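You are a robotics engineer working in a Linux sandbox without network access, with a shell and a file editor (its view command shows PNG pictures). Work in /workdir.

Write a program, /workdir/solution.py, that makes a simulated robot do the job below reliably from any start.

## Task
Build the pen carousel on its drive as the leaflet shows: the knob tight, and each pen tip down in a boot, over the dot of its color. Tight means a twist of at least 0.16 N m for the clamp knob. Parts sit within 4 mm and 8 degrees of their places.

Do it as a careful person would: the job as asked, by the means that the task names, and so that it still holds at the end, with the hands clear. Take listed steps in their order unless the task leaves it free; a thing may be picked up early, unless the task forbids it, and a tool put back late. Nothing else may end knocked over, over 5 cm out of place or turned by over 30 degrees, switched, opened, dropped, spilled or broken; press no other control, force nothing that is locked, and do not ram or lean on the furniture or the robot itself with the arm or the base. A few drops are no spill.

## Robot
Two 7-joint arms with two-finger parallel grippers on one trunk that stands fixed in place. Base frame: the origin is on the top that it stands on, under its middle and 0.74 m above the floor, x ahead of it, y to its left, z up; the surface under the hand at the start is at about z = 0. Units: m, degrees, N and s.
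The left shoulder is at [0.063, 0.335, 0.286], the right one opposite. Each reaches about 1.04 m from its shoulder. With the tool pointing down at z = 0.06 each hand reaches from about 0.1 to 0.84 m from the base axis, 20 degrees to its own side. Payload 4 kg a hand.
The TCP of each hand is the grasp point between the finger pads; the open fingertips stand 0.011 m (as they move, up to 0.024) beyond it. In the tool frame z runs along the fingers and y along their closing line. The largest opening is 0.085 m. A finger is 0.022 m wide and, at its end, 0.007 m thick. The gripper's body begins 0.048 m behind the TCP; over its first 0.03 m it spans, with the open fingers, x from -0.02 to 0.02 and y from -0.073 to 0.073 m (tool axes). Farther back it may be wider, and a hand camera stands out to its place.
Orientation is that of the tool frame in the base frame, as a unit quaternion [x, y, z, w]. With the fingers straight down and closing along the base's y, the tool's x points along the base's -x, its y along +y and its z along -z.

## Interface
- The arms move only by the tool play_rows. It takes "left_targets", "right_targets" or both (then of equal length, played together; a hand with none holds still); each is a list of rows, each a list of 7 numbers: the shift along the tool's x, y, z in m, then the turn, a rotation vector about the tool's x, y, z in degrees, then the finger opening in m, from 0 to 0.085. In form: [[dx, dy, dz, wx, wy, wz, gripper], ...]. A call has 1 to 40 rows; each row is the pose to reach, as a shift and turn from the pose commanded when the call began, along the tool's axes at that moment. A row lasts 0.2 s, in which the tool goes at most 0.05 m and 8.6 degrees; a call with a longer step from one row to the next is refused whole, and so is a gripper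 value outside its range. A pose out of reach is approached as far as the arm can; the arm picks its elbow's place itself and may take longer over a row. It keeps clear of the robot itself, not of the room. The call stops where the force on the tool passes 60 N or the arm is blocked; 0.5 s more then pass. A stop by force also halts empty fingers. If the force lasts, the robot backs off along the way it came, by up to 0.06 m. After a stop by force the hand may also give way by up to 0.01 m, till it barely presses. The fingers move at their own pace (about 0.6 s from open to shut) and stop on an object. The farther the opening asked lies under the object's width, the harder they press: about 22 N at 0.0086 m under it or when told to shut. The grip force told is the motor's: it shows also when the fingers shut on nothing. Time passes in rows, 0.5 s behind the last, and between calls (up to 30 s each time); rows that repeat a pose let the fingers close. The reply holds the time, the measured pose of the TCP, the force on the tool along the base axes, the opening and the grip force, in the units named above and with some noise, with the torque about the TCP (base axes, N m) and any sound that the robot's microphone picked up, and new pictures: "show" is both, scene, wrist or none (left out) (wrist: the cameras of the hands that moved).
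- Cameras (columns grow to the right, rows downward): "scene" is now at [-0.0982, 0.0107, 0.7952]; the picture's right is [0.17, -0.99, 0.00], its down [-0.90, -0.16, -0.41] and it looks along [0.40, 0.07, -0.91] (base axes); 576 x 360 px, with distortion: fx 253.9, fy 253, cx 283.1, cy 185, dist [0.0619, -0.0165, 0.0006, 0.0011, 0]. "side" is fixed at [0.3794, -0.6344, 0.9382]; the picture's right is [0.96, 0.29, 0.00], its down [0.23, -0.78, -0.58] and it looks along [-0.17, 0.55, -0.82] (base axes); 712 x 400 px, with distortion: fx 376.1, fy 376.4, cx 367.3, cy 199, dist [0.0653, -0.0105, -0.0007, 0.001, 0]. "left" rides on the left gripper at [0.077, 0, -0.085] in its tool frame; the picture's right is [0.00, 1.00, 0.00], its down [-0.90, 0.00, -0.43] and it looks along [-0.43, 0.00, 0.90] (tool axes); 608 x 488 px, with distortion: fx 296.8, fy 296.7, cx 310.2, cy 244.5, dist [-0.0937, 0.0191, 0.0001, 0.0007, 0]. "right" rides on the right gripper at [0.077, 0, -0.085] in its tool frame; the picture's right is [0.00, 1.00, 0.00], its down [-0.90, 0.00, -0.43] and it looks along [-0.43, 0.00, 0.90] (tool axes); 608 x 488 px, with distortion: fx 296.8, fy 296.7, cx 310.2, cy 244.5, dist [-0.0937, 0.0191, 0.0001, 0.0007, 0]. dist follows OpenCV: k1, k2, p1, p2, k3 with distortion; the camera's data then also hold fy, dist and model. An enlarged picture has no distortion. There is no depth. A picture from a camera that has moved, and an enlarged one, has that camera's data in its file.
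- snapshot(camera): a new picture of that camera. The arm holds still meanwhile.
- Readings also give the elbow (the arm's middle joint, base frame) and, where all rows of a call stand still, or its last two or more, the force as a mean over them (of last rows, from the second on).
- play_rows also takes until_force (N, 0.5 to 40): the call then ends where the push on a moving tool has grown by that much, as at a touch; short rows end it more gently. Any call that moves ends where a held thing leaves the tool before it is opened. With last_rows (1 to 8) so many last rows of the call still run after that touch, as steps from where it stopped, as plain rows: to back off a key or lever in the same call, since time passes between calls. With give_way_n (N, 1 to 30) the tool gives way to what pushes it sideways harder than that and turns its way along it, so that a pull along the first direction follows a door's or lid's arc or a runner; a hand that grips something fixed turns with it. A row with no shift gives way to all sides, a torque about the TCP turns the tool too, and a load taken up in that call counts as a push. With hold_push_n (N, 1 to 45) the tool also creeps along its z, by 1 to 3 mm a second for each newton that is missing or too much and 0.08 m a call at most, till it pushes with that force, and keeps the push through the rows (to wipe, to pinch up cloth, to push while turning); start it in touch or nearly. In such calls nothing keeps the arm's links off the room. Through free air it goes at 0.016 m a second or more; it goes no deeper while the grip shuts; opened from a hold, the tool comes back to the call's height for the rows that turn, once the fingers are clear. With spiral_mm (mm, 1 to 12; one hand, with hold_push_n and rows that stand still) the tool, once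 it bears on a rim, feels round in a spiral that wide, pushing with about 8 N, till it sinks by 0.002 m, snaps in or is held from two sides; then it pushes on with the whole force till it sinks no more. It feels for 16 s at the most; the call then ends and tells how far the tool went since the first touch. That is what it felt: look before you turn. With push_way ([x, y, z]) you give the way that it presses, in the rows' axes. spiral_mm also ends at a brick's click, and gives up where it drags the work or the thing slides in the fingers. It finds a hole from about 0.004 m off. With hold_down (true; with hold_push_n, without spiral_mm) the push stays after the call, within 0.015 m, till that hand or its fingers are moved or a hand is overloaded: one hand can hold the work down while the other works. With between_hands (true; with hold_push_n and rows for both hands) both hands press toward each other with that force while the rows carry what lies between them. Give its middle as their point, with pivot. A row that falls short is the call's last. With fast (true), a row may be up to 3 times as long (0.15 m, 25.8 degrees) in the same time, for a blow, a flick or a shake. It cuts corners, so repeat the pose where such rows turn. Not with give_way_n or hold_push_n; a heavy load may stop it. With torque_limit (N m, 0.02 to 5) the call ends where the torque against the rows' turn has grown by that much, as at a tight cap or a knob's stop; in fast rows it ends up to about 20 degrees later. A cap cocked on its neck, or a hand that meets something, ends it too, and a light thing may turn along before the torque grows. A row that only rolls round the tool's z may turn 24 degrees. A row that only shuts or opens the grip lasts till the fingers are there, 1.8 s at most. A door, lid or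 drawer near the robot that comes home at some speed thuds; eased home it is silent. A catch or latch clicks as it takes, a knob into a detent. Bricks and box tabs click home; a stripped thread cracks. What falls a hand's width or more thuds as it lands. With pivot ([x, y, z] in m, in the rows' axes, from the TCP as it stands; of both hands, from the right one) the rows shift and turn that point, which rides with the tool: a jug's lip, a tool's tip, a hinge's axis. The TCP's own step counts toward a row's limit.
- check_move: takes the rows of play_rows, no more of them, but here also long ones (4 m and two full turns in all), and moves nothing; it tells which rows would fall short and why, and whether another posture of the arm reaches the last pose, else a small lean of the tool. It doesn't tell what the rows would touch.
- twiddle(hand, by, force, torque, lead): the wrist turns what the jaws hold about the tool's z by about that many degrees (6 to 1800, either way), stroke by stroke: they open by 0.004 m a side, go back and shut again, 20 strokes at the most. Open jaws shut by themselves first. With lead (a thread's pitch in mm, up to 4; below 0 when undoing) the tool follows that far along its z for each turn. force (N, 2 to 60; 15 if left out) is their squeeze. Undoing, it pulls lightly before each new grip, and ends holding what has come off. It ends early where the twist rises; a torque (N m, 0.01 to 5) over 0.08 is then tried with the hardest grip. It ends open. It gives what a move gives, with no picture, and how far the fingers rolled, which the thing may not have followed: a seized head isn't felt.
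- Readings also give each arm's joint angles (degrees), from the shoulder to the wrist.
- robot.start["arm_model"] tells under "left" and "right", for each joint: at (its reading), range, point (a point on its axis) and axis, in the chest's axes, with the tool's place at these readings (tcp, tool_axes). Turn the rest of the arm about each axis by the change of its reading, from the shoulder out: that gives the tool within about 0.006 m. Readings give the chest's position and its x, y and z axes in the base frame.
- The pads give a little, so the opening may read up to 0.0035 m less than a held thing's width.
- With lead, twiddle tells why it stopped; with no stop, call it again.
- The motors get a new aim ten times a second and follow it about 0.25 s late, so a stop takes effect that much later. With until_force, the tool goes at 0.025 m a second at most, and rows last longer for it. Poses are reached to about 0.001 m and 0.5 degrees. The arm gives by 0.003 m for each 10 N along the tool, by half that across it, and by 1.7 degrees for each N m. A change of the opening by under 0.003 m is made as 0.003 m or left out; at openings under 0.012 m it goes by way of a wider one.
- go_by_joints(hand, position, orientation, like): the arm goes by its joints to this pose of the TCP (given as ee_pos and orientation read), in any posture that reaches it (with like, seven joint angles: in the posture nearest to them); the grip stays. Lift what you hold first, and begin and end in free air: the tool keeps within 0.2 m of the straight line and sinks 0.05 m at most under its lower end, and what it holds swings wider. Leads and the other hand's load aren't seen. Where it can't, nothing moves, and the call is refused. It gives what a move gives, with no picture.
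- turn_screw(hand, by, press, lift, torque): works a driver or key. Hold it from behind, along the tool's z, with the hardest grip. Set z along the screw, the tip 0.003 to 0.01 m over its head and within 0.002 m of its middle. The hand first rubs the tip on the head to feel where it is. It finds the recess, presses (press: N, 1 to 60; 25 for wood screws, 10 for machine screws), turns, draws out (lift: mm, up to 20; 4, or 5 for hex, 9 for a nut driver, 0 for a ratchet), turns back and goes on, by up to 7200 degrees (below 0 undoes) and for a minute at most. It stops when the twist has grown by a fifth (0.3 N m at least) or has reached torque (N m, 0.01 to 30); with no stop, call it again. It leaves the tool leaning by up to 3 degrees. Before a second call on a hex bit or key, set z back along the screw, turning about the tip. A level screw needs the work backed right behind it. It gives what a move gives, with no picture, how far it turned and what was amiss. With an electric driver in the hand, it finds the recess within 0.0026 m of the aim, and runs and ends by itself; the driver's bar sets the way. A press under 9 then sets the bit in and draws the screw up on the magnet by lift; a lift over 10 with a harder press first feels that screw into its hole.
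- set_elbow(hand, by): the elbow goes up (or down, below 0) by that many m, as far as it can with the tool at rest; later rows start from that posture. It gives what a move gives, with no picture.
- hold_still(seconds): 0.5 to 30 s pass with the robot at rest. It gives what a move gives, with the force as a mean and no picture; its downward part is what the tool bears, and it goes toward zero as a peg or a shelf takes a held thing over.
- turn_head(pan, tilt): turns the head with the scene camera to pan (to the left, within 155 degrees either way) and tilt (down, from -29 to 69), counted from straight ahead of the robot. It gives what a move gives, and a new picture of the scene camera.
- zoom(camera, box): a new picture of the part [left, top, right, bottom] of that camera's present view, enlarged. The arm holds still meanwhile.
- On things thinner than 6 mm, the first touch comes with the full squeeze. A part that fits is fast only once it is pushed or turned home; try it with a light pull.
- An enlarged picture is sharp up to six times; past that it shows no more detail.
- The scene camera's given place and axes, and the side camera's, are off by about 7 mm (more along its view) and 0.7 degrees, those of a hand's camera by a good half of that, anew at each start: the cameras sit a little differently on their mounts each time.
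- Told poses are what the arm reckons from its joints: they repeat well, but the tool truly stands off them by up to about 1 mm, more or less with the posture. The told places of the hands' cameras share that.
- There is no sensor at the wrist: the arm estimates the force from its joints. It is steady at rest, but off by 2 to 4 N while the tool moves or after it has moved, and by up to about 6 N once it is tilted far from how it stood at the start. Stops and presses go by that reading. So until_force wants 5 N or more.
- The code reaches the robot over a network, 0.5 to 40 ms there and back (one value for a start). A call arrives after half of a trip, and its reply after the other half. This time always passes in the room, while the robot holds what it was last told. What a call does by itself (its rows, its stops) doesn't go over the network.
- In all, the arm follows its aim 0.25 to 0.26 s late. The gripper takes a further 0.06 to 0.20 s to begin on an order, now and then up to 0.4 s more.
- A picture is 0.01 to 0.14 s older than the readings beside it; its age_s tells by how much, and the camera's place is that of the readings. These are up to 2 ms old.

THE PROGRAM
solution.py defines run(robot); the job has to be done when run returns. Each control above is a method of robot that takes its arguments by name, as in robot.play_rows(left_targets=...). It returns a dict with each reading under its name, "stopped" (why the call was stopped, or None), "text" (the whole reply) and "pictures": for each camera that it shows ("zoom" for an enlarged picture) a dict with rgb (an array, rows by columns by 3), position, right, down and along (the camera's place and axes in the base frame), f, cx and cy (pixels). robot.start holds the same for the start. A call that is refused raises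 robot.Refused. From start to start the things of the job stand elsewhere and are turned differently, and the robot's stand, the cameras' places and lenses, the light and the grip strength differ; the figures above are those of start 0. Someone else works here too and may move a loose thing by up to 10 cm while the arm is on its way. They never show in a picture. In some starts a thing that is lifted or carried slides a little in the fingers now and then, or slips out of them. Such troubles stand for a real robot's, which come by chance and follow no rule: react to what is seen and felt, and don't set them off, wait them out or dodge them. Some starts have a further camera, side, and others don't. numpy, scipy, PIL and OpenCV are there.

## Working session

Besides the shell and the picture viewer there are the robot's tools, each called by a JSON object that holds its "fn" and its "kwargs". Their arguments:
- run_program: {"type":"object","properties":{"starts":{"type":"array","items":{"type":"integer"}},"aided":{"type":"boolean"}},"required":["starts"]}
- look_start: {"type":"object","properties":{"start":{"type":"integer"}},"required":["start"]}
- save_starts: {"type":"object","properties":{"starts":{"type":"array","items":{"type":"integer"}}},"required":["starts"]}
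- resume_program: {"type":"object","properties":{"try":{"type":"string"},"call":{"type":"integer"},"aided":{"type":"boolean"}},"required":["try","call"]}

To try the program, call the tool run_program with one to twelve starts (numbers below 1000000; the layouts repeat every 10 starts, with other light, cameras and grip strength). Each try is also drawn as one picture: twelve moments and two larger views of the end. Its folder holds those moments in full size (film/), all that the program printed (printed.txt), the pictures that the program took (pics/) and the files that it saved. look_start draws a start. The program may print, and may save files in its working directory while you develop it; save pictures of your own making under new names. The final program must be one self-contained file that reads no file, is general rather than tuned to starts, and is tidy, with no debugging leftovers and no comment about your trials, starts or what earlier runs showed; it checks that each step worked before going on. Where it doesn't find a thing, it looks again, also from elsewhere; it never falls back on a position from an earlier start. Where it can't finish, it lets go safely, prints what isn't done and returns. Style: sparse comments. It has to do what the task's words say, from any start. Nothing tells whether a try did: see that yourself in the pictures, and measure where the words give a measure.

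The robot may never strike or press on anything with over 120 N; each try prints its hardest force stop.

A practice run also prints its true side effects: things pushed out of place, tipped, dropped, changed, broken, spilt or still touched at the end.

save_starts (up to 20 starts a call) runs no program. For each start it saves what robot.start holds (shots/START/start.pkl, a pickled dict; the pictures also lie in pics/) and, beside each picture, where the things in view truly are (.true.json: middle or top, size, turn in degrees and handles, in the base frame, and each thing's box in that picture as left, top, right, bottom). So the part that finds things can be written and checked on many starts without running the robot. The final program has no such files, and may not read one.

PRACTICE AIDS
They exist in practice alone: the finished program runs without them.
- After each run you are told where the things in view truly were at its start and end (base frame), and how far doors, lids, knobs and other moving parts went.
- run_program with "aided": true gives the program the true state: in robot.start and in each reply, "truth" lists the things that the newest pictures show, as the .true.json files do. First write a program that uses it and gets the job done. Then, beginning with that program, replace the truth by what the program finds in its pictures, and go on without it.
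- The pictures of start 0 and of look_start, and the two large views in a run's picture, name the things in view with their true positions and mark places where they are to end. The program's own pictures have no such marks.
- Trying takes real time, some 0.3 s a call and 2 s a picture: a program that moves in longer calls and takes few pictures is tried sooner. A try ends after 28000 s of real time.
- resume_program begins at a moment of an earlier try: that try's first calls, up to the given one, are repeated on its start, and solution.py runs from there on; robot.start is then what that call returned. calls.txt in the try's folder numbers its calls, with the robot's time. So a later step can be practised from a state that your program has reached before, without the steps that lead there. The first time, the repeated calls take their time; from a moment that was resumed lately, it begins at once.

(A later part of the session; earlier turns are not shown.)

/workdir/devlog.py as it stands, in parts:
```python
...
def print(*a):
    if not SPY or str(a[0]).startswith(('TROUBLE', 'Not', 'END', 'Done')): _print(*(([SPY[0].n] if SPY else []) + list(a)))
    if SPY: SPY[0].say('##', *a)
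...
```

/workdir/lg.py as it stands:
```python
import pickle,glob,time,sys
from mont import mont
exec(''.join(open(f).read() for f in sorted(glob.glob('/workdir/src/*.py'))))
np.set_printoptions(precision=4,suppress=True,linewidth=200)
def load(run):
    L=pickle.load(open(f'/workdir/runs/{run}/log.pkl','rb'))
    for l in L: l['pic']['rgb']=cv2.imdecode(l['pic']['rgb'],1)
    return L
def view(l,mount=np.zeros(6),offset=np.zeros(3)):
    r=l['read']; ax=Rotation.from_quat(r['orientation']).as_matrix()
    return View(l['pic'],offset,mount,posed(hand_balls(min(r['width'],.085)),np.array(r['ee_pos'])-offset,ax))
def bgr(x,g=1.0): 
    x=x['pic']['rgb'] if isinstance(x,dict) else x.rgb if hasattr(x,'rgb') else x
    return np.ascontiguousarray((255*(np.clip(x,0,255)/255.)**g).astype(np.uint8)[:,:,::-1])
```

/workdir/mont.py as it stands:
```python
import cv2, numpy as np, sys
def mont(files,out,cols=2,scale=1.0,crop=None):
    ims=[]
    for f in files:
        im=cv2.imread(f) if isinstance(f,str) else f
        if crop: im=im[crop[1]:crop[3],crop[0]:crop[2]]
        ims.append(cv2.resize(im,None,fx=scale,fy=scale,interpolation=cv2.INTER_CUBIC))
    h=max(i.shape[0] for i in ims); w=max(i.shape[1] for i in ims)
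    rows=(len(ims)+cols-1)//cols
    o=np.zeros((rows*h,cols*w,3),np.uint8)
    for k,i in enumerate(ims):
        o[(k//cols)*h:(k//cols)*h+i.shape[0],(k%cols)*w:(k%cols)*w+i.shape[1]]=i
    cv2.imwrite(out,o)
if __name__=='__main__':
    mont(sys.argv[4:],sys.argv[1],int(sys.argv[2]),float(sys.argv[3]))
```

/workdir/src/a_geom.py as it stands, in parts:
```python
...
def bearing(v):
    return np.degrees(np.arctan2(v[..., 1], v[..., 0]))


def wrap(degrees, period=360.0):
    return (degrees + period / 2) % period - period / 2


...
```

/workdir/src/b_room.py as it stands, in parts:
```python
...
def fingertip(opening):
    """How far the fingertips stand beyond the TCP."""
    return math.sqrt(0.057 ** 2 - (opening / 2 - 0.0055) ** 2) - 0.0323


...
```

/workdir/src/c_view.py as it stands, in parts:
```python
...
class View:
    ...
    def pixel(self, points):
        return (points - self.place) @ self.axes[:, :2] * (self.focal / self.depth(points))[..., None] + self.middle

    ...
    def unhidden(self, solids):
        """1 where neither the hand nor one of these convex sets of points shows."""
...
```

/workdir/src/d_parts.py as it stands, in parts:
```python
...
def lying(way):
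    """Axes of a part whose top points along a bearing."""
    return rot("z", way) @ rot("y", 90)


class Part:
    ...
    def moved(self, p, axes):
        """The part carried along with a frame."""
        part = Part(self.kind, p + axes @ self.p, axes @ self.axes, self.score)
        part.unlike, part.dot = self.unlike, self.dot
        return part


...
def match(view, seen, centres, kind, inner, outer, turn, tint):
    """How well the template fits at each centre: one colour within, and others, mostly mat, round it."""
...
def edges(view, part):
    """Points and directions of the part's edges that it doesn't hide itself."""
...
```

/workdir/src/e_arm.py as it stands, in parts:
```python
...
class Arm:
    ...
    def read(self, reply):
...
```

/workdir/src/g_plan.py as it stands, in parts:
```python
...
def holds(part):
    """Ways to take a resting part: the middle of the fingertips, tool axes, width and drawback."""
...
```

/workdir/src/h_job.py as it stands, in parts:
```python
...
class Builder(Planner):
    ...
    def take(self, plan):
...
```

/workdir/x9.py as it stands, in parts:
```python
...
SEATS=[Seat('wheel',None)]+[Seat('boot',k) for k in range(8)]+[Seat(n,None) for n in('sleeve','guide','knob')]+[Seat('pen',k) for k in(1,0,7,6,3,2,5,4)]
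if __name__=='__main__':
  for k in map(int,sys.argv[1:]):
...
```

```bash
cd /workdir; cat > tr.sh <<'EOF'
#!/bin/bash
# tr.sh RUN from to : trace lines of these calls
awk -v a=$2 -v b=$3 '/^[0-9]+ /{n=$1} n>=a && n<=b' runs/$1/trace.txt | sed -e 's/; the commanded pose is now the measured one//' -e "s/{'until_force': 10}/UF/" -e 's/  */ /g' | cut -c1-${4:-230}
EOF
chmod +x tr.sh; grep '^##' runs/014_start43/trace.txt | sed 's/  */ /g' | cut -c4-120 | awk '/^ *take/{printf "\n"} {printf "%s |", $0}' | sed "s/Seat(kind=//g; s/cost //g"
```

```text
cal right [ 0.3171 -0.0242 0.0263 0.0853] [-0.0026 -0.0021 -0.0037 -0.0046 -0.0039 -0.004 ] 40 0.08 |cal left [ 0.3155 -0.0248 0.0263 -0.0454] [ 0.0028 0.0011 -0.0023 0.0046 0.0008 0.0046] 40 0.11 |track wheel [0.8169 0.3348 0. ] 0.9 |
take wheel None left 0.4 [0.4061 0.1998 0.012 ] 0.028 0.04 0 |load [-0.4695 -0. 2.0782] [-0.003 -0.2338 0.1397] 0.65 |seat 'wheel', dot=None) short -0.2 0.2 |inspect [ 0.007 -0.1396 0. ] 0.83 |track boot [0.9013 0.0113 0. ] 0.98 |
take boot None left 1.5 [0.3022 0.3466 0.0095] 0.016 0.028 15 |load [-1.7996 0. 3.0206] [ 0. 1.6701 -0. ] 0.6 |seat 'boot', dot=0) short -0.1 0.2 |inspect [ 1.8918 -0.2074 0. ] 0.68 |track boot [ 0.7704 -0.2865 0. ] 0.85 |
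take boot None right 0.7 [0.2002 0.1526 0.0095] 0.016 0.028 0 |load [-1.2887 -0. 1.3045] [-0. 0.9379 -0. ] 0.43 |seat 'boot', dot=1) short 0.2 0.2 |inspect [ 0.3852 -0.198 0. ] 0.59 |track boot [ 1.0674 -0.4314 0. ] 0.81 |
take boot None right 1.5 [ 0.5239 -0.1236 0.0095] 0.016 0.028 -15 |load [-3.0088 -0. 3.2461] [-0. 1.7972 -0. ] 0.71 |load [ 2.1983 0. -1.4541] [0. 4.1705 0. ] 0.69 |seat 'boot', dot=2) short 0.3 0.5 |inspect [ 1.0904 -3.0623 0. ] 0.64 |track boot [ 0.679 -0.2244 0. ] 0.9 |track boot [-0.0417 -0.2167 0. ] 0.89 |
take boot None right 0.7 [ 0.2062 -0.07 0.0095] 0.016 0.028 0 |load [-2.7687 0. 2.5078] [-0. 1.6061 0. ] 0.58 |seat 'boot', dot=3) short -0.6 0.2 |inspect [-0.013 -0.0182 0. ] 0.67 |track boot [ 0.2799 -0.6743 0. ] 0.9 |
take boot None right 0.6 [ 0.1762 -0.0331 0.0095] 0.016 0.028 0 |load [-5.0173 -0. 6.1141] [ 0. 2.0387 -0. ] 0.66 |seat 'boot', dot=4) short 0.2 0.2 |inspect [0.1889 0.5453 0. ] 0.54 |track boot [ 0.7561 -0.569 0. ] 0.89 |
take boot None right 0.6 [0.1785 0.0236 0.0095] 0.016 0.028 0 |load [-0.6433 0. 0.7678] [ 0. -2.6671 0. ] 0.5 |seat 'boot', dot=5) short 0.2 0.3 |inspect [-0.9847 0.5407 0. ] 0.55 |track boot [0.5149 0.309 0. ] 0.87 |
take boot None right 0.8 [0.3622 0.0864 0.0095] 0.016 0.028 0 |load [-3.1747 -0. 4.7936] [0. 1.4079 0. ] 0.5 |seat 'boot', dot=6) short -0.0 0.4 |inspect [-0.2758 0.6804 0. ] 0.63 |track boot [1.3578 0.1971 0. ] 0.85 |
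take boot None right 1.2 [0.4078 0.0871 0.0095] 0.016 0.028 0 |load [-2.6507 0. 2.547 ] [ 0. -2.5972 0. ] 0.48 |load [-0.1969 -0. 0.1969] [-0. 1.0044 0. ] 0.48 |seat 'boot', dot=7) short -0.0 0.6 |inspect [0.3182 0.3767 0. ] 0.52 |track sleeve [-2.0463 -0.6612 0. ] 0.92 |
take sleeve None right 1.9 [ 0.1697 -0.3385 0.0085] 0.025 0.037000000000000005 -30 |load [-2.7275 0. 3.3387] [ 0. -1.4759 0. ] 0.81 |seat 'sleeve', dot=None) short 24.2 0.2 |load [-3.1887 -0. 3.9325] [-0. -9.3176 0. ] 0.66 |seat 'sleeve', dot=None) short 25.5 0.2 |load [-6.8863 0. 5.2285] [ 0. -11.6043 0. ] 0.71 |seat 'sleeve', dot=None) short 20.8 0.2 |load [-4.8645 -0. 6.0218] [ 0. -1.7954 0. ] 0.68 |seat 'sleeve', dot=None) short 0.2 0.2 |inspect [0.9533 0.5791 0. ] 0.3 |track guide [ 0.2525 -0.3225 0. ] 0.77 |
take guide None right 0.4 [ 0.4645 -0.334 0.01 ] 0.028 0.04 0 |load [ 0.7033 -0. -0.2818] [ 0. 0.1683 -0.0792] 0.78 |seat 'guide', dot=None) short -0.0 0.1 |inspect [ 1.7374 -0.0958 0. ] 0.56 |track knob [ 0.3404 -0.59 0. ] 0.82 |
take knob None right 0.2 [0.4742 0.0316 0.012 ] 0.0292 0.0412 0 |load [ 0.1651 -0. 0.6287] [-0. 1.9045 -0. ] 0.79 |seat 'knob', dot=None) short 1.1 0.0 |inspect [ 0.2869 -1.1008 0. ] 0.91 |inspect [-0.129 -0.1381 0. ] 0.96 |track pen [0.5315 0.1189 0.0919] 0.86 |
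take pen 0 right 1.0 [ 0.2089 -0.4154 0.0083] 0.012 0.024 45 |load [-12.3774 0. 15.3451] [-0. -3.1152 -0. ] 0.55 |seat 'pen', dot=0) short 0.3 0.2 |inspect [ 0.4242 -3.0282 0. ] 0.35 |track pen [ 0.2042 -1.4026 0.1802] 0.86 |
take pen 7 right 1.3 [ 0.1347 -0.127 0.0085] 0.012 0.024 -45 |load [ 5.9327 0. -3.0434] [-0. 6.1687 0. ] 0.6 |seat 'pen', dot=7) short 15.2 1.2 |load [ 1.5823 -0. -3.1451] [ 0. -1.0797 -0. ] 0.7 |TROUBLE there is no free spot for the pen |END Trouble('there is no free spot for the pen') [('run', 1441), ('build', 1391), ('fill', 1383), ('recover', 1356),  |
```

```bash
cd /workdir && cat > y1.py <<'EOF'
from lg import *
import re
def loadpics(run):
    T=open(f'runs/{run}/trace.txt').read().split('\n'); out=[]; take=None
    for i,l in enumerate(T):
        if l.startswith('## take'): take=l.split()
        if l.startswith('##    load'): out.append((int(T[i-1].split('#')[-1]),take[2],take[3],take[-1],l[10:]))
    return out
NAME=dict(wheel='wheel',boot='boot',sleeve='sleeve',guide='guide',pen='pen',knob='knob')
if __name__=='__main__':
  for run in sys.argv[1:]:
    L=load(run); print(run)
    for i,kind,dot,t,fit in loadpics(run):
        l=L[i]; r=l['read']; p=np.array(r['ee_pos']); ax=Rotation.from_quat(r['orientation']).as_matrix()
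        th=[x for x in l['truth'] or [] if NAME[kind] in x['name'].split()[-1] and np.linalg.norm(np.array(x['centre'])-p)<.07]
        print(i,kind,t,[((ax.T@(np.array(x['centre'])-p)*1000).round(1).tolist(),x['tilt']) for x in th],re.sub(r'\s+',' ',re.sub(r'(\.\d)\d+',r'\1',fit)))
EOF
python y1.py 014_start43 014_start46 014_start48
```

```text
014_start43
19 wheel 0 [([1.0, 1.0, 23.0], 0)]  [-0.4 -0. 2.0] [-0.0 -0.2 0.1] 0.6
22 boot 15 [([0.4, 0.9, 24.3], 1)]  [-1.7 0. 3.0] [ 0. 1.6 -0. ] 0.6
25 boot 0 [([-0.8, -0.0, 24.8], 1)]  [-1.2 -0. 1.3] [-0. 0.9 -0. ] 0.4
28 boot -15 [([0.7, 0.5, 23.7], 1)]  [-3.0 -0. 3.2] [-0. 1.7 -0. ] 0.7
29 boot -15 [([1.2, -0.5, 24.3], 2)]  [ 2.1 0. -1.4] [0. 4.1 0. ] 0.6
33 boot 0 [([0.8, -0.4, 24.4], 0)]  [-2.7 0. 2.5] [-0. 1.6 0. ] 0.5
36 boot 0 [([0.9, -0.3, 24.7], 1)]  [-5.0 -0. 6.1] [ 0. 2.0 -0. ] 0.6
39 boot 0 [([-0.2, -0.7, 24.8], 1)]  [-0.6 0. 0.7] [ 0. -2.6 0. ] 0.5
42 boot 0 [([-0.0, 0.0, 24.5], 0)]  [-3.1 -0. 4.7] [0. 1.4 0. ] 0.5
45 boot 0 [([-1.3, 0.2, 24.9], 0)]  [-2.6 0. 2.5 ] [ 0. -2.5 0. ] 0.4
46 boot 0 [([-1.3, -0.0, 24.9], 2)]  [-0.1 -0. 0.1] [-0. 1.0 0. ] 0.4
49 sleeve -30 [([-0.8, 0.0, 22.2], 0)]  [-2.7 0. 3.3] [ 0. -1.4 0. ] 0.8
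50 sleeve -30 [([-2.0, 0.2, 21.8], 22)]  [-3.1 -0. 3.9] [-0. -9.3 0. ] 0.6
51 sleeve -30 [([-4.5, 0.1, 20.7], 27)]  [-6.8 0. 5.2] [ 0. -11.6 0. ] 0.7
52 sleeve -30 [([-4.9, 0.4, 18.6], 65)]  [-4.8 -0. 6.0] [ 0. -1.7 0. ] 0.6
55 guide 0 [([0.4, 0.1, 23.2], 0)]  [ 0.7 -0. -0.2] [ 0. 0.1 -0.0] 0.7
58 knob 0 []  [ 0.1 -0. 0.6] [-0. 1.9 -0. ] 0.7
62 pen 45 [([11.5, -0.5, 37.6], 2)]  [-12.3 0. 15.3] [-0. -3.1 -0. ] 0.5
65 pen -45 [([-10.0, -0.7, 37.2], 1)]  [ 5.9 0. -3.0] [-0. 6.1 0. ] 0.6
66 pen -45 [([-10.1, 0.1, 37.1], 6)]  [ 1.5 -0. -3.1] [ 0. -1.0 -0. ] 0.7
014_start46
19 wheel 0 [([-1.5, 0.3, 23.6], 0)]  [-2.0 0. 0.3 ] [ 0.0 0.1 -0.8 ] 0.6
22 boot 0 [([1.3, 0.3, 24.1], 1)]  [-6.3 -0. 7.3] [-0. 2.4 0. ] 0.6
25 boot 0 [([0.8, 0.4, 23.5], 0)]  [-4.2 0. 4.8] [ 0. 1.6 -0. ] 0.5
30 boot 0 [([-1.1, -0.2, 23.7], 0)]  [-3.7 0. 3.8] [0. 1.5 0. ] 0.6
33 boot 0 [([-0.3, -0.6, 24.4], 0)]  [-2.5 0. 2.2] [-0. 1.1 0. ] 0.6
36 boot 0 [([-1.0, -0.2, 24.8], 1)]  [-3.2 0. 4.3] [-0. 2.2 -0. ] 0.5
39 boot 0 [([-0.1, 0.2, 24.1], 0)]  [-5.0 0. 5.5] [0. 1.8 0. ] 0.5
42 boot 0 [([-0.5, -0.0, 23.8], 0)]  [-3.5 -0. 3.7] [ 0. 1.4 -0. ] 0.5
45 boot 0 [([0.4, -0.2, 24.7], 0)]  [-3.7 -0. 5.5] [0. 2.3 0. ] 0.5
46 boot 0 [([0.7, 0.1, 24.2], 2)]  [-0.5 -0. 0.0 ] [-0. -0.0 -0. ] 0.5
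51 sleeve 0 [([-0.1, -0.5, 21.2], 0)]  [-1.0 -0. 1.5] [ 0. -0.8 -0. ] 0.9
54 guide 0 [([0.3, -0.3, 23.6], 0)]  [-0.0 -0. -0.1] [ 0.0 0.4 -0.7] 0.5
57 knob -30 []  [-1.7 0. 2.7] [-0. -0.5 -0. ] 0.7
61 pen 45 []  [-5.1 -0. 3.5] [-0. -8.3 -0. ] 0.5
62 pen 45 []  [ 1.0 -0. -2.0] [0. 0.5 0. ] 0.5
63 pen 45 []  [-0.4 0. -0.0] [ 0. 0.7 -0. ] 0.5
64 pen 45 []  [ 2.1 -0. -4.1] [0. 6.7 0. ] 0.7
65 pen 45 []  [-0.0 0. -0.3] [0. 0.5 0. ] 0.6
68 pen 45 [([10.9, 0.3, 36.9], 1)]  [ 2.4 -0. -4.0] [ 0. -3.8 0. ] 0.5
69 pen 45 [([11.5, -0.5, 35.3], 10)]  [-1.5 -0. 1.0] [-0. 1.5 -0. ] 0.7
70 pen 45 [([11.3, -0.2, 34.3], 9)]  [ 0.9 0. -1.3] [-0. 3.2 -0. ] 0.7
71 pen 45 [([11.6, -0.4, 34.3], 7)]  [-2.6 0. 2.7] [-0. -3.0 -0. ] 0.7
72 pen 45 [([11.1, -0.5, 32.4], 13)]  [ 2.7 -0. -5.7] [0. 6.0 0. ] 0.7
75 pen 45 []  [-0.2 0. -0.8] [-0. 3.4 -0. ] 0.6
76 pen 45 []  [ 0.8 -0. -5.4] [-0. -9.0 0. ] 0.5
77 pen 45 []  [-1.1 -0. 4.9] [-0. 10.9 -0. ] 0.6
78 pen 45 []  [ 1.4 -0. 0.3] [-0. 9.0 0. ] 0.7
79 pen 45 []  [-0.3 -0. 2.0] [0. 2.8 0. ] 0.7
82 pen 35 [([15.9, 0.8, 34.7], 5)]  [-11.1 -0. 20.0] [0. 3.9 0. ] 0.5
83 pen 35 [([16.3, 0.1, 35.1], 1)]  [ 0.9 0. -1.7] [0. 1.7 0. ] 0.6
86 pen 45 []  [-3.8 0. 3.9] [0. 1.7 0. ] 0.7
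87 pen 45 []  [-2.4 0. 1.9] [-0. -6.7 0. ] 0.6
88 pen 45 []  [ 0.9 -0. -1.9] [-0. -4.4 -0. ] 0.4
89 pen 45 []  [-2.3 -0. 5.5] [0. 2.6 0. ] 0.5
90 pen 45 []  [-5.7 0. 4.2] [ -0. -10.5 -0. ] 0.5
93 pen 45 []  [-0.1 0. 0.4] [-0. 5.9 -0. ] 0.7
94 pen 45 []  [-0.8 -0. 3.4 ] [-0. -1.3 -0. ] 0.6
95 pen 45 []  [ 0.7 -0. -1.3 ] [-0. -0.0 -0. ] 0.7
96 pen 45 []  [-1.3 0. -0.3] [ 0. -1.3 0. ] 0.7
97 pen 45 []  [ 0.4 -0. -0.0] [-0. 0.6 -0. ] 0.7
100 pen 45 []  [-4.4 -0. 5.8 ] [ 0. -0.5 0. ] 0.7
101 pen 45 []  [-1.1 0. 1.0] [ 0. -2.4 0. ] 0.6
102 pen 45 []  [-4.2 -0. 4.1] [ 0. -4.9 0. ] 0.6
103 pen 45 []  [-3.6 0. 1.1] [ 0. -10.7 0. ] 0.7
104 pen 45 []  [ 0.1 -0. -0.7] [-0. 0.1 -0. ] 0.8
108 pen 20 [([19.2, 0.1, 28.6], 5)]  [-2.0 -0. 2.3] [-0. 1.6 -0. ] 0.8
117 pen -35 [([-5.2, 0.4, 27.4], 173)]  [ 8.8 0. -8.1] [ 0. 5.9 -0. ] 0.8
014_start48
19 wheel 0 [([-0.5, 0.5, 22.8], 0)]  [1.1 0. 0.4] [-0.0 -0.3 0.4] 0.6
30 boot 15 [([-1.5, 1.0, 26.4], 90)]  [-1.1 0. 3.7] [ 0. 9.9 -0. ] 0.4
35 boot 0 [([-2.2, -0.5, 24.3], 0)]  [-5.3 -0. 7.0] [ 0. 1.7 -0. ] 0.7
40 boot 0 [([0.2, -0.1, 25.4], 0)]  [-3.2 0. 5.1 ] [ 0. 1.4 -0. ] 0.7
45 boot 0 [([-0.4, -0.3, 24.0], 1)]  [-2.5 0. 3.7] [-0. 1.6 0. ] 0.7
48 boot 0 [([-1.6, -0.0, 25.0], 0)]  [-2.9 0. 5.5] [0. 0.5 0. ] 0.6
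51 boot 0 [([-2.5, -0.0, 24.4], 0)]  [-6.5 0. 7.8] [0. 1.8 0. ] 0.7
52 boot 0 [([-1.8, 0.1, 24.1], 2)]  [-3.6 -0. 5.8 ] [-0. 7.2 -0. ] 0.6
53 boot 0 [([-2.6, 0.2, 24.1], 9)]  [-0.4 0. 0.0] [-0. -1.3 0. ] 0.5
56 boot -15 [([-0.5, 0.3, 25.0], 1)]  [-7.5 0. 11.1] [-0. 3.6 0. ] 0.9
```

```bash
cd /workdir && python - <<'EOF'
from lg import *
ims=[]
for run,ids in (('014_start43',(22,36,49,62)),('014_start46',(22,61,68,82)),('014_start48',(30,56,51,19))):
    L=load(run)
    for i in ids: ims.append(cv2.resize(bgr(L[i],.8),(400,321),interpolation=cv2.INTER_AREA))
mont(ims,'v/a.png',4)
EOF
```

```text
(no output)
```

View /workdir/v/a.png

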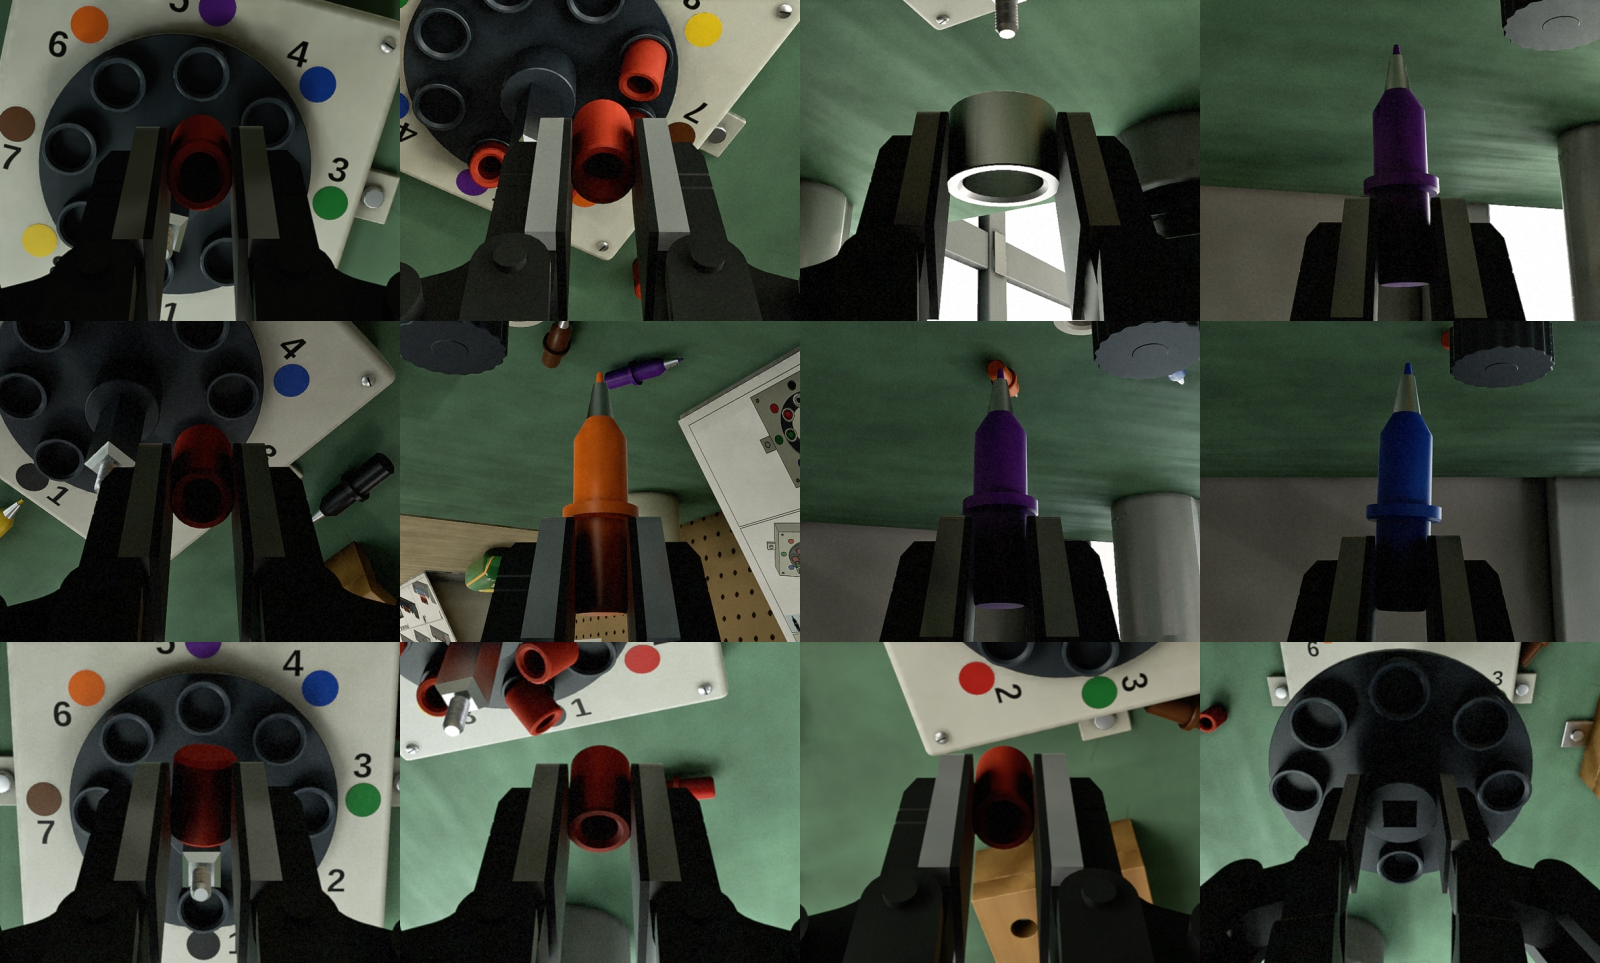

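```bash
cd /workdir && for c in 93 198 327; do ./tr.sh 014_start46 $((c-3)) $c 200; echo; done; for c in 61 131 236; do ./tr.sh 014_start48 $((c-3)) $c 200; echo; done; grep -c '^## take' runs/014_start4*/trace.txt
```

```text
90 play r 169+1.4 [ 0.1974 -0.0137 0.0683] q [ 64 28 -3 124 3 28 51] F [0.8, -1.2, 0.8] w 0.0276 0.0 (2, [-0.6, 0.8, 50.0, 28.0]) 
91 play r 171+2.1 [ 0.1973 -0.0136 0.0337] q [ 64 34 -2 125 4 21 50] F [0.4, 0.3, 1.4] w 0.0276 0.1 (8, [0.0, 0.0, 35.0, 28.0]) UF 
92 play r 172+1.5 [ 0.1973 -0.0136 0.0336] q [ 64 34 -2 125 4 21 50] F [0.6, -0.3, 0.3] w 0.0136 3.8 (1, [0.0, 0.0, 0.0, 12.5]) 
93 play r 173+0.8 [ 0.1971 -0.0134 0.0464] q [ 64 32 -3 125 4 24 50] F [0.0, -1.4, -0.6] w 0.0128 0.1 (3, [0.0, 0.0, -20.0, 12.5]) stopped in row 2 (right hand): the held thing left the tool
## TROUBLE stopped in row 2 (right hand): the held thing left the tool

195 play l 319+2.2 [0.3813 0.0109 0.0301] q [ 44 42 0 105 0 34 45] F [0.8, -0.6, 0.9] w 0.0368 0.1 (8, [0.0, 0.0, 35.0, 37.0]) UF 
196 play l 320+1.6 [0.3814 0.0109 0.0301] q [ 44 42 0 105 0 34 45] F [0.7, -0.6, 1.0] w 0.0248 23.6 (1, [0.0, 0.0, 0.0, 17.0]) 
197 play l 321+0.9 [0.381 0.0112 0.051 ] q [ 44 39 0 104 0 37 45] F [-0.6, 1.2, -0.7] w 0.0248 22.8 (2, [0.0, 0.0, -20.0, 17.0]) 
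198 play l 322+1.0 [0.3809 0.0108 0.1006] q [ 44 34 -1 102 1 44 45] F [-0.2, 0.4, -0.8] w 0.014 0.1 (3, [0.0, 0.0, -50.0, 17.0]) stopped in row 3 (left hand): the held thing left the tool
## TROUBLE stopped in row 3 (left hand): the held thing left the tool

324 play r 708+4.1 [ 0.3619 -0.1385 0.109 ] q [ -6 37 -2 124 -56 53 -23] F [2.9, -1.7, 1.8] w 0.012 17.1 (17, [59.0, 0.2, 56.3, 4.0]) UF stopped in row 17 (right hand): the force on the tool changed b
## seat Seat(kind='pen', dot=0) short 7.9 cost 1.7
325 play r 710+1.3 [ 0.3589 -0.1384 0.1832] q [ -4 26 -1 121 -50 62 -35] F [2.8, -3.9, 0.0] w 0.012 16.9 (4, [-53.9, 0.6, -50.2, 4.0]) 
## lay [ 0.45 -0.45 0.0146] cost 1.6
326 go_b r 712+2.0 [ 0.3589 -0.1391 0.3334] q [ -4 11 0 108 -43 83 -56] F [1.5, -3.5, 1.7] w 0.012 16.9 
327 go_b r 717+5.0 [ 0.4448 -0.4161 0.0935] q [ 53 52 54 115 2 37 -102] F [-0.7, -1.1, -0.9] w 0.0036 0.0 stopped (right hand): the held thing left the tool
## TROUBLE stopped (right hand): the held thing left the tool

58 play l 123+1.5 [0.2942 0.2952 0.0679] q [ 6 28 0 130 -2 37 -4] F [-0.4, -0.8, 1.4] w 0.0275 0.1 (2, [-6.4, 0.4, 50.5, 28.0]) 
59 play l 125+2.1 [0.2946 0.2953 0.0333] q [ 6 34 -1 131 -2 30 -4] F [0.7, 0.0, 0.8] w 0.0275 0.1 (8, [9.1, 0.0, 33.8, 28.0]) UF 
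60 play l 126+0.9 [0.2943 0.2953 0.0333] q [ 6 34 -1 131 -2 30 -4] F [0.9, -0.4, 0.5] w 0.0135 5.1 (1, [0.0, 0.0, 0.0, 12.5]) 
61 play l 127+1.0 [0.2944 0.2952 0.0535] q [ 6 30 -1 131 -2 34 -4] F [0.1, 0.1, 0.7] w 0.0124 0.0 (3, [-5.2, 0.0, -19.3, 12.5]) stopped in row 3 (left hand): the held thing left the tool
## TROUBLE stopped in row 3 (left hand): the held thing left the tool

128 play r 229+1.4 [0.3962 0.0518 0.0686] q [49 42 1 92 -1 46 57] F [-3.1, -0.7, -0.7] w 0.0275 0.1 (2, [0.9, 0.2, 50.0, 28.0]) 
129 play r 231+2.1 [0.3958 0.0512 0.0341] q [49 46 1 93 -1 41 57] F [-1.3, -0.2, -0.9] w 0.0275 0.1 (8, [0.0, 0.0, 35.0, 28.0]) UF 
130 play r 233+2.3 [0.3967 0.0516 0.0342] q [49 46 1 93 -1 42 57] F [-0.8, -1.6, -1.0] w 0.0135 6.0 (1, [0.0, 0.0, 0.0, 12.5]) stopped in row 1 (right hand): the held thing left the tool
131 play r 234+1.2 [0.396 0.0515 0.0543] q [49 44 0 92 0 44 57] F [0.6, -1.9, -2.7] w 0.0119 0.1 (2, [-0.3, -0.6, -19.9, 12.5]) stopped in row 2 (right hand): the held thing left the tool
## TROUBLE stopped in row 2 (right hand): the held thing left the tool

233 play r 386+1.1 [0.1564 0.2268 0.0334] q [ 71 52 -2 80 -18 50 -75] F [0.3, -3.1, 1.0] w 0.014 4.1 (1, [0.0, 0.0, 0.0, 12.5]) 
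234 play r 387+1.1 [0.1563 0.2271 0.0535] q [ 71 50 -1 80 -18 52 -75] F [-1.4, -3.5, 0.5] w 0.014 3.8 (3, [-5.2, 0.0, -19.3, 12.5]) 
235 play r 388+1.0 [0.1575 0.2268 0.1033] q [ 71 46 -1 78 -17 58 -77] F [-0.6, -3.0, 2.1] w 0.014 3.9 (2, [-12.9, 0.0, -48.3, 12.5]) 
236 go_b r 390+2.1 [0.2865 0.0923 0.1278] q [ 67 32 22 103 -36 48 -82] F [-0.3, -3.6, -0.2] w 0.0119 0.1 stopped (right hand): the held thing left the tool
## TROUBLE stopped (right hand): the held thing left the tool

runs/014_start43/trace.txt:14
runs/014_start46/trace.txt:25
runs/014_start48/trace.txt:13
```

```bash
cd /workdir && grep -n "seat Seat(kind='pen'" runs/014_start46/trace.txt | head -12; n=$(grep -B1 -m1 "seat Seat(kind='pen'" runs/014_start46/trace.txt | head -1 | cut -d' ' -f1); ./tr.sh 014_start46 $((n-9)) $((n+6)) 210
```

```text
345:##    seat Seat(kind='pen', dot=1) short 26.9 cost 0.2
351:##    seat Seat(kind='pen', dot=1) short 27.8 cost 0.2
357:##    seat Seat(kind='pen', dot=1) short 24.0 cost 0.3
363:##    seat Seat(kind='pen', dot=1) short 29.6 cost 1.0
369:##    seat Seat(kind='pen', dot=1) short 29.6 cost 1.2
395:##    seat Seat(kind='pen', dot=0) short 7.2 cost 0.6
401:##    seat Seat(kind='pen', dot=0) short 9.0 cost 0.6
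407:##    seat Seat(kind='pen', dot=0) short 6.6 cost 0.8
413:##    seat Seat(kind='pen', dot=0) short 28.0 cost 0.5
419:##    seat Seat(kind='pen', dot=0) short 7.9 cost 1.7
445:##    seat Seat(kind='pen', dot=1) short 8.8 cost 0.3
451:##    seat Seat(kind='pen', dot=1) short 8.8 cost 1.2
262 play r 599+1.0 [ 0.1369 -0.2115 0.0612] q [ 15 58 -50 123 28 65 135] F [0.8, -1.9, -0.9] w 0.0236 0.0 (2, [25.0, 0.2, 60.5, 24.0]) 
263 play r 602+2.1 [ 0.1369 -0.2111 0.0267] q [ 17 63 -46 122 32 61 133] F [0.6, -2.7, 2.3] w 0.0236 0.1 (8, [-24.7, 0.0, 24.7, 24.0]) UF 
264 play r 603+1.1 [ 0.1369 -0.2111 0.0266] q [ 17 63 -46 122 32 61 133] F [0.6, -2.7, 2.3] w 0.012 17.3 (1, [0.0, 0.0, 0.0, 4.0]) 
265 play r 604+0.9 [ 0.137 -0.2112 0.0468] q [ 16 60 -48 123 30 63 134] F [0.4, -1.7, 0.1] w 0.012 17.8 (2, [14.1, 0.0, -14.1, 4.0]) 
266 play r 604+0.9 [ 0.1369 -0.2113 0.0971] q [ 13 54 -54 122 24 70 136] F [-1.0, -1.8, -1.1] w 0.012 17.4 (2, [35.4, 0.0, -35.4, 4.0]) 
267 go_b r 609+4.9 [ 0.2878 -0.1119 0.2228] q [ 63 20 -2 106 23 76 72] F [1.0, -0.1, -2.2] w 0.012 17.7 
268 go_b r 612+2.6 [ 0.336 -0.0806 0.1869] q [68 35 0 99 34 79 34] F [-1.1, -0.8, -0.2] w 0.012 17.6 
269 zoom r [214, 183, 405, 335] # 61
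## load [-5.1108 -0. 3.5563] [-0. -8.3427 -0. ] 0.53
270 play r 613+1.0 [ 0.3359 -0.0791 0.1901] q [ 64 30 -2 101 30 74 39] F [2.4, 0.3, -2.4] w 0.012 17.1 (2, [-0.7, -0.0, -2.2, 4.0]) 
271 play r 616+3.2 [ 0.3357 -0.0801 0.1348] q [ 64 36 -2 104 32 66 34] F [-0.1, -1.5, -1.1] w 0.012 18.1 (17, [47.4, 0.1, 66.3, 4.0]) UF stopped in row 13 (right hand): the force on the tool changed by as much 
## seat Seat(kind='pen', dot=1) short 26.9 cost 0.2
272 play r 617+1.1 [ 0.3353 -0.0791 0.19 ] q [ 63 30 -3 101 31 74 39] F [1.6, 0.5, -1.3] w 0.012 17.8 (3, [-31.3, 0.1, -44.8, 4.0]) 
273 zoom r [218, 192, 401, 338] # 62
## load [ 1.0242 -0. -2.0905] [0. 0.5256 0. ] 0.53
274 play r 618+0.7 [ 0.3363 -0.0803 0.1884] q [ 63 31 -3 101 31 74 38] F [0.5, 0.3, -1.8] w 0.012 17.6 (1, [-0.7, -0.0, 2.0, 4.0]) 
275 play r 621+3.3 [ 0.3364 -0.0809 0.1345] q [ 63 36 -3 104 32 67 33] F [-0.4, 0.7, -0.8] w 0.012 17.4 (17, [48.0, 0.1, 65.9, 4.0]) UF stopped in row 14 (right hand): the force on the tool changed by as much a
## seat Seat(kind='pen', dot=1) short 27.8 cost 0.2
276 play r 622+1.1 [ 0.3365 -0.0813 0.1882] q [ 63 31 -4 101 31 74 38] F [1.4, 0.7, -1.1] w 0.012 18.4 (3, [-31.9, -0.0, -43.2, 4.0]) 
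277 zoom r [217, 191, 402, 340] # 63
## load [-0.4044 0. -0.0292] [ 0. 0.7264 -0. ] 0.51
```

```bash
cd /workdir && python - <<'EOF'
from lg import *
ims=[]
for run in ('014_start43','014_start46'):
    L=load(run); T=open(f'runs/{run}/trace.txt').read().split('\n')
    ids=[int(T[i-1].split('#')[-1]) for i,l in enumerate(T) if l.startswith('##    inspect')]
    l=L[ids[8]]
    w=[x for x in l['truth'] if 'wheel' in x['name']]; print(w)
    for x in l['truth']:
        if 'boot' in x['name']:
            d=np.array(x['centre'])-w[0]['centre']; print(round(np.hypot(*d[:2])*1000,1),round(wrap(bearing(d),45),1),x['centre'][2],x['tilt'],x['foot_top_z'],x['size'])
    ims+=[cv2.resize(bgr(L[ids[k]],.7),(530,425),interpolation=cv2.INTER_AREA) for k in (1,6,8)]
mont(ims,'v/a.png',3)
EOF
```

```text
[{'name': 'carousel wheel', 'centre': [0.316, -0.025, 0.041], 'size': [0.11, 0.11, 0.024], 'yaw': 90.0, 'tilt': 0, 'foot_top_z': [0.029, 0.053]}]
40.3 -1.0 0.045 21 [0.032, 0.057] [0.016, 0.016, 0.019]
40.0 -1.4 0.045 25 [0.031, 0.058] [0.016, 0.016, 0.019]
44.0 2.6 0.045 29 [0.032, 0.057] [0.016, 0.016, 0.019]
40.3 -1.0 0.045 17 [0.033, 0.057] [0.016, 0.016, 0.019]
43.1 0.9 0.044 19 [0.032, 0.057] [0.016, 0.016, 0.019]
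40.0 -1.4 0.045 22 [0.032, 0.058] [0.016, 0.016, 0.019]
43.2 -2.8 0.045 38 [0.032, 0.058] [0.016, 0.016, 0.019]
39.0 -1.5 0.045 43 [0.032, 0.057] [0.016, 0.016, 0.019]
[{'name': 'carousel wheel', 'centre': [0.316, -0.125, 0.041], 'size': [0.11, 0.11, 0.024], 'yaw': 91.0, 'tilt': 0, 'foot_top_z': [0.029, 0.053]}]
41.0 -2.0 0.045 45 [0.031, 0.058] [0.016, 0.016, 0.019]
43.9 3.7 0.045 44 [0.031, 0.058] [0.016, 0.016, 0.019]
38.9 3.1 0.045 43 [0.032, 0.058] [0.016, 0.016, 0.019]
40.0 -1.4 0.045 35 [0.032, 0.057] [0.016, 0.016, 0.019]
40.0 -2.9 0.045 53 [0.032, 0.058] [0.016, 0.016, 0.019]
40.3 -1.0 0.045 26 [0.032, 0.057] [0.016, 0.016, 0.019]
44.1 3.9 0.045 43 [0.03, 0.059] [0.016, 0.016, 0.019]
40.0 -2.9 0.045 41 [0.03, 0.059] [0.016, 0.016, 0.019]
```

View /workdir/v/a.png

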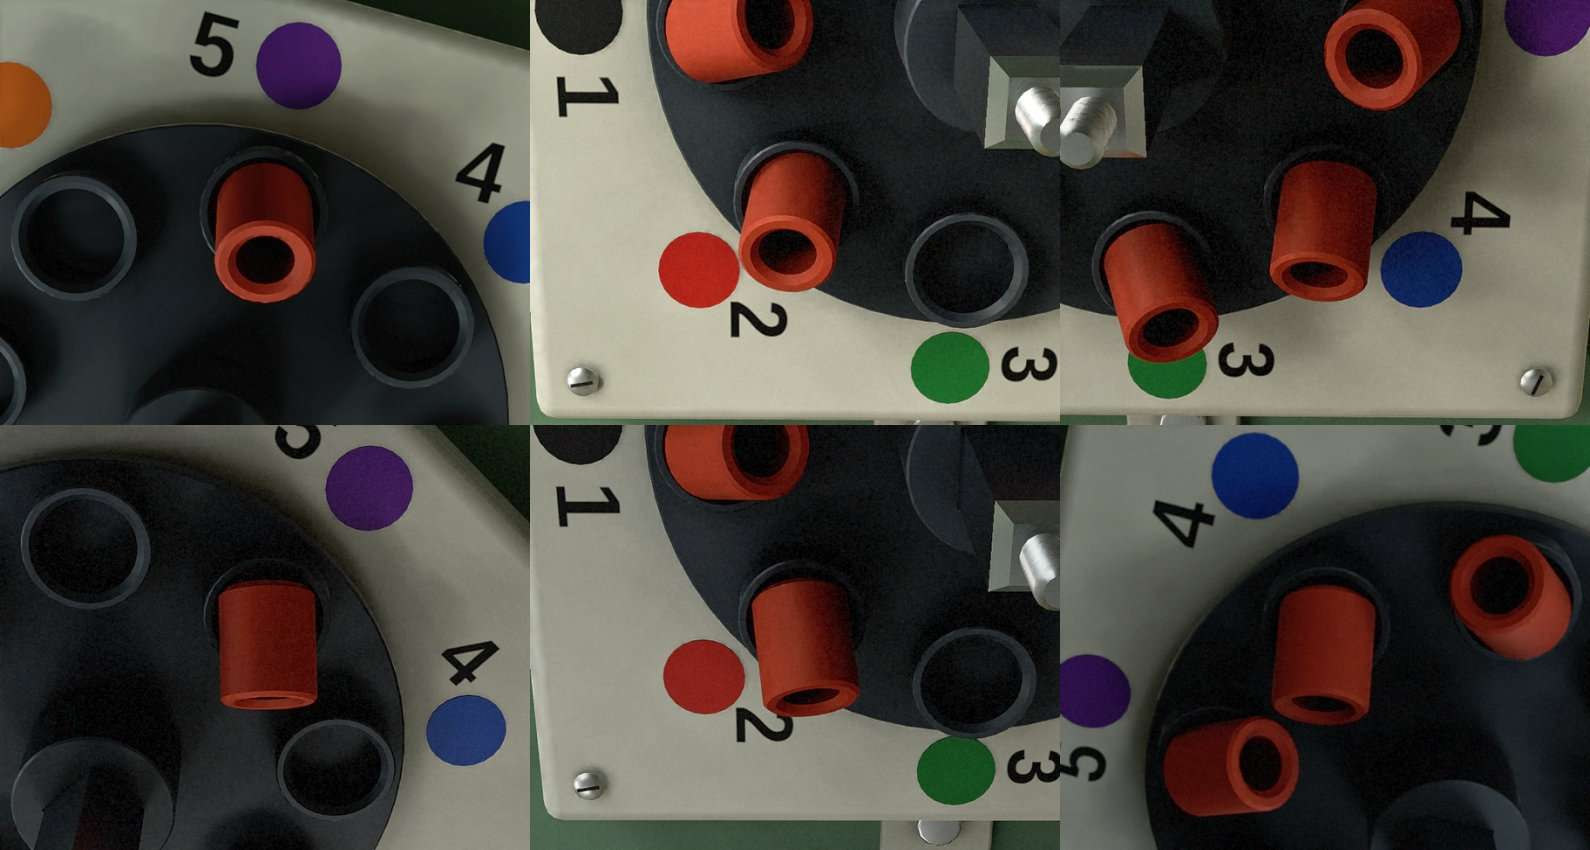

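```bash
cd /workdir && cat >> lg.py <<'EOF'
import re
def cals(run):
    out={}; first=None
    for l in open(f'/workdir/runs/{run}/trace.txt'):
        if l.startswith('## cal '):
            a=[np.array(x.split(),float) for x in re.findall(r'\[([^\]]*)\]',l)]
            first=a[0] if first is None else first
            out[l.split()[2]]=(a[1],a[0][:3]-first[:3])
    return out,first
def tagged(run,tag):
    T=open(f'/workdir/runs/{run}/trace.txt').read().split('\n'); out=[]; last=None; take=None
    for l in T:
        if re.match(r'\d+ zoom',l): last=int(l.split('#')[-1])
        if l.startswith('## take'): take=l.split()
        if l.startswith('##') and l[2:].split()[0]==tag: out.append((last,take,l))
    return out
def pose(l,offset=0):
    r=l['read']; return np.array(r['ee_pos'])-offset,Rotation.from_quat(r['orientation']).as_matrix()
def draw(im,v,part,col=(0,255,255)):
    for u in v.pixel(edges(v,part)[0]): cv2.circle(im,tuple(np.round(u).astype(int).tolist()),1,col,-1)
    return im
EOF
cat > y2.py <<'EOF'
from lg import *
ims=[]
def nominal(kind,t):
    part=Part(kind,[0,0,0],np.eye(3)) if kind!='pen' else Part(kind,[0,0,.0085],lying(0))
    for tip,axes,w,_ in holds(part):
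        if abs(math.degrees(math.asin(axes[2,0]))-t)<1:
            p=tip-fingertip(w)*axes[:,2]; return part.moved(-axes.T@p,axes.T)
for run,ids in (('014_start43',(36,49,62,65)),('014_start46',(61,68,82,22))):
    L=load(run); C,_=cals(run); tk={i:t for i,t,_ in tagged(run,'load')}
    for i in ids:
        l=L[i]; v=view(l,*C[l['hand']]); p,ax=pose(l,C[l['hand']][1])
        part=nominal(tk[i][2],int(tk[i][-1])).moved(p,ax)
        im=bgr(v,.7); seen=v.unhidden([]); im[seen==0]=im[seen==0]*.6+(60,0,0)
        ims.append(draw(im,v,part)[:,104:504])
mont(ims,'v/a.png',4)
EOF
python y2.py
```

```text
(no output)
```

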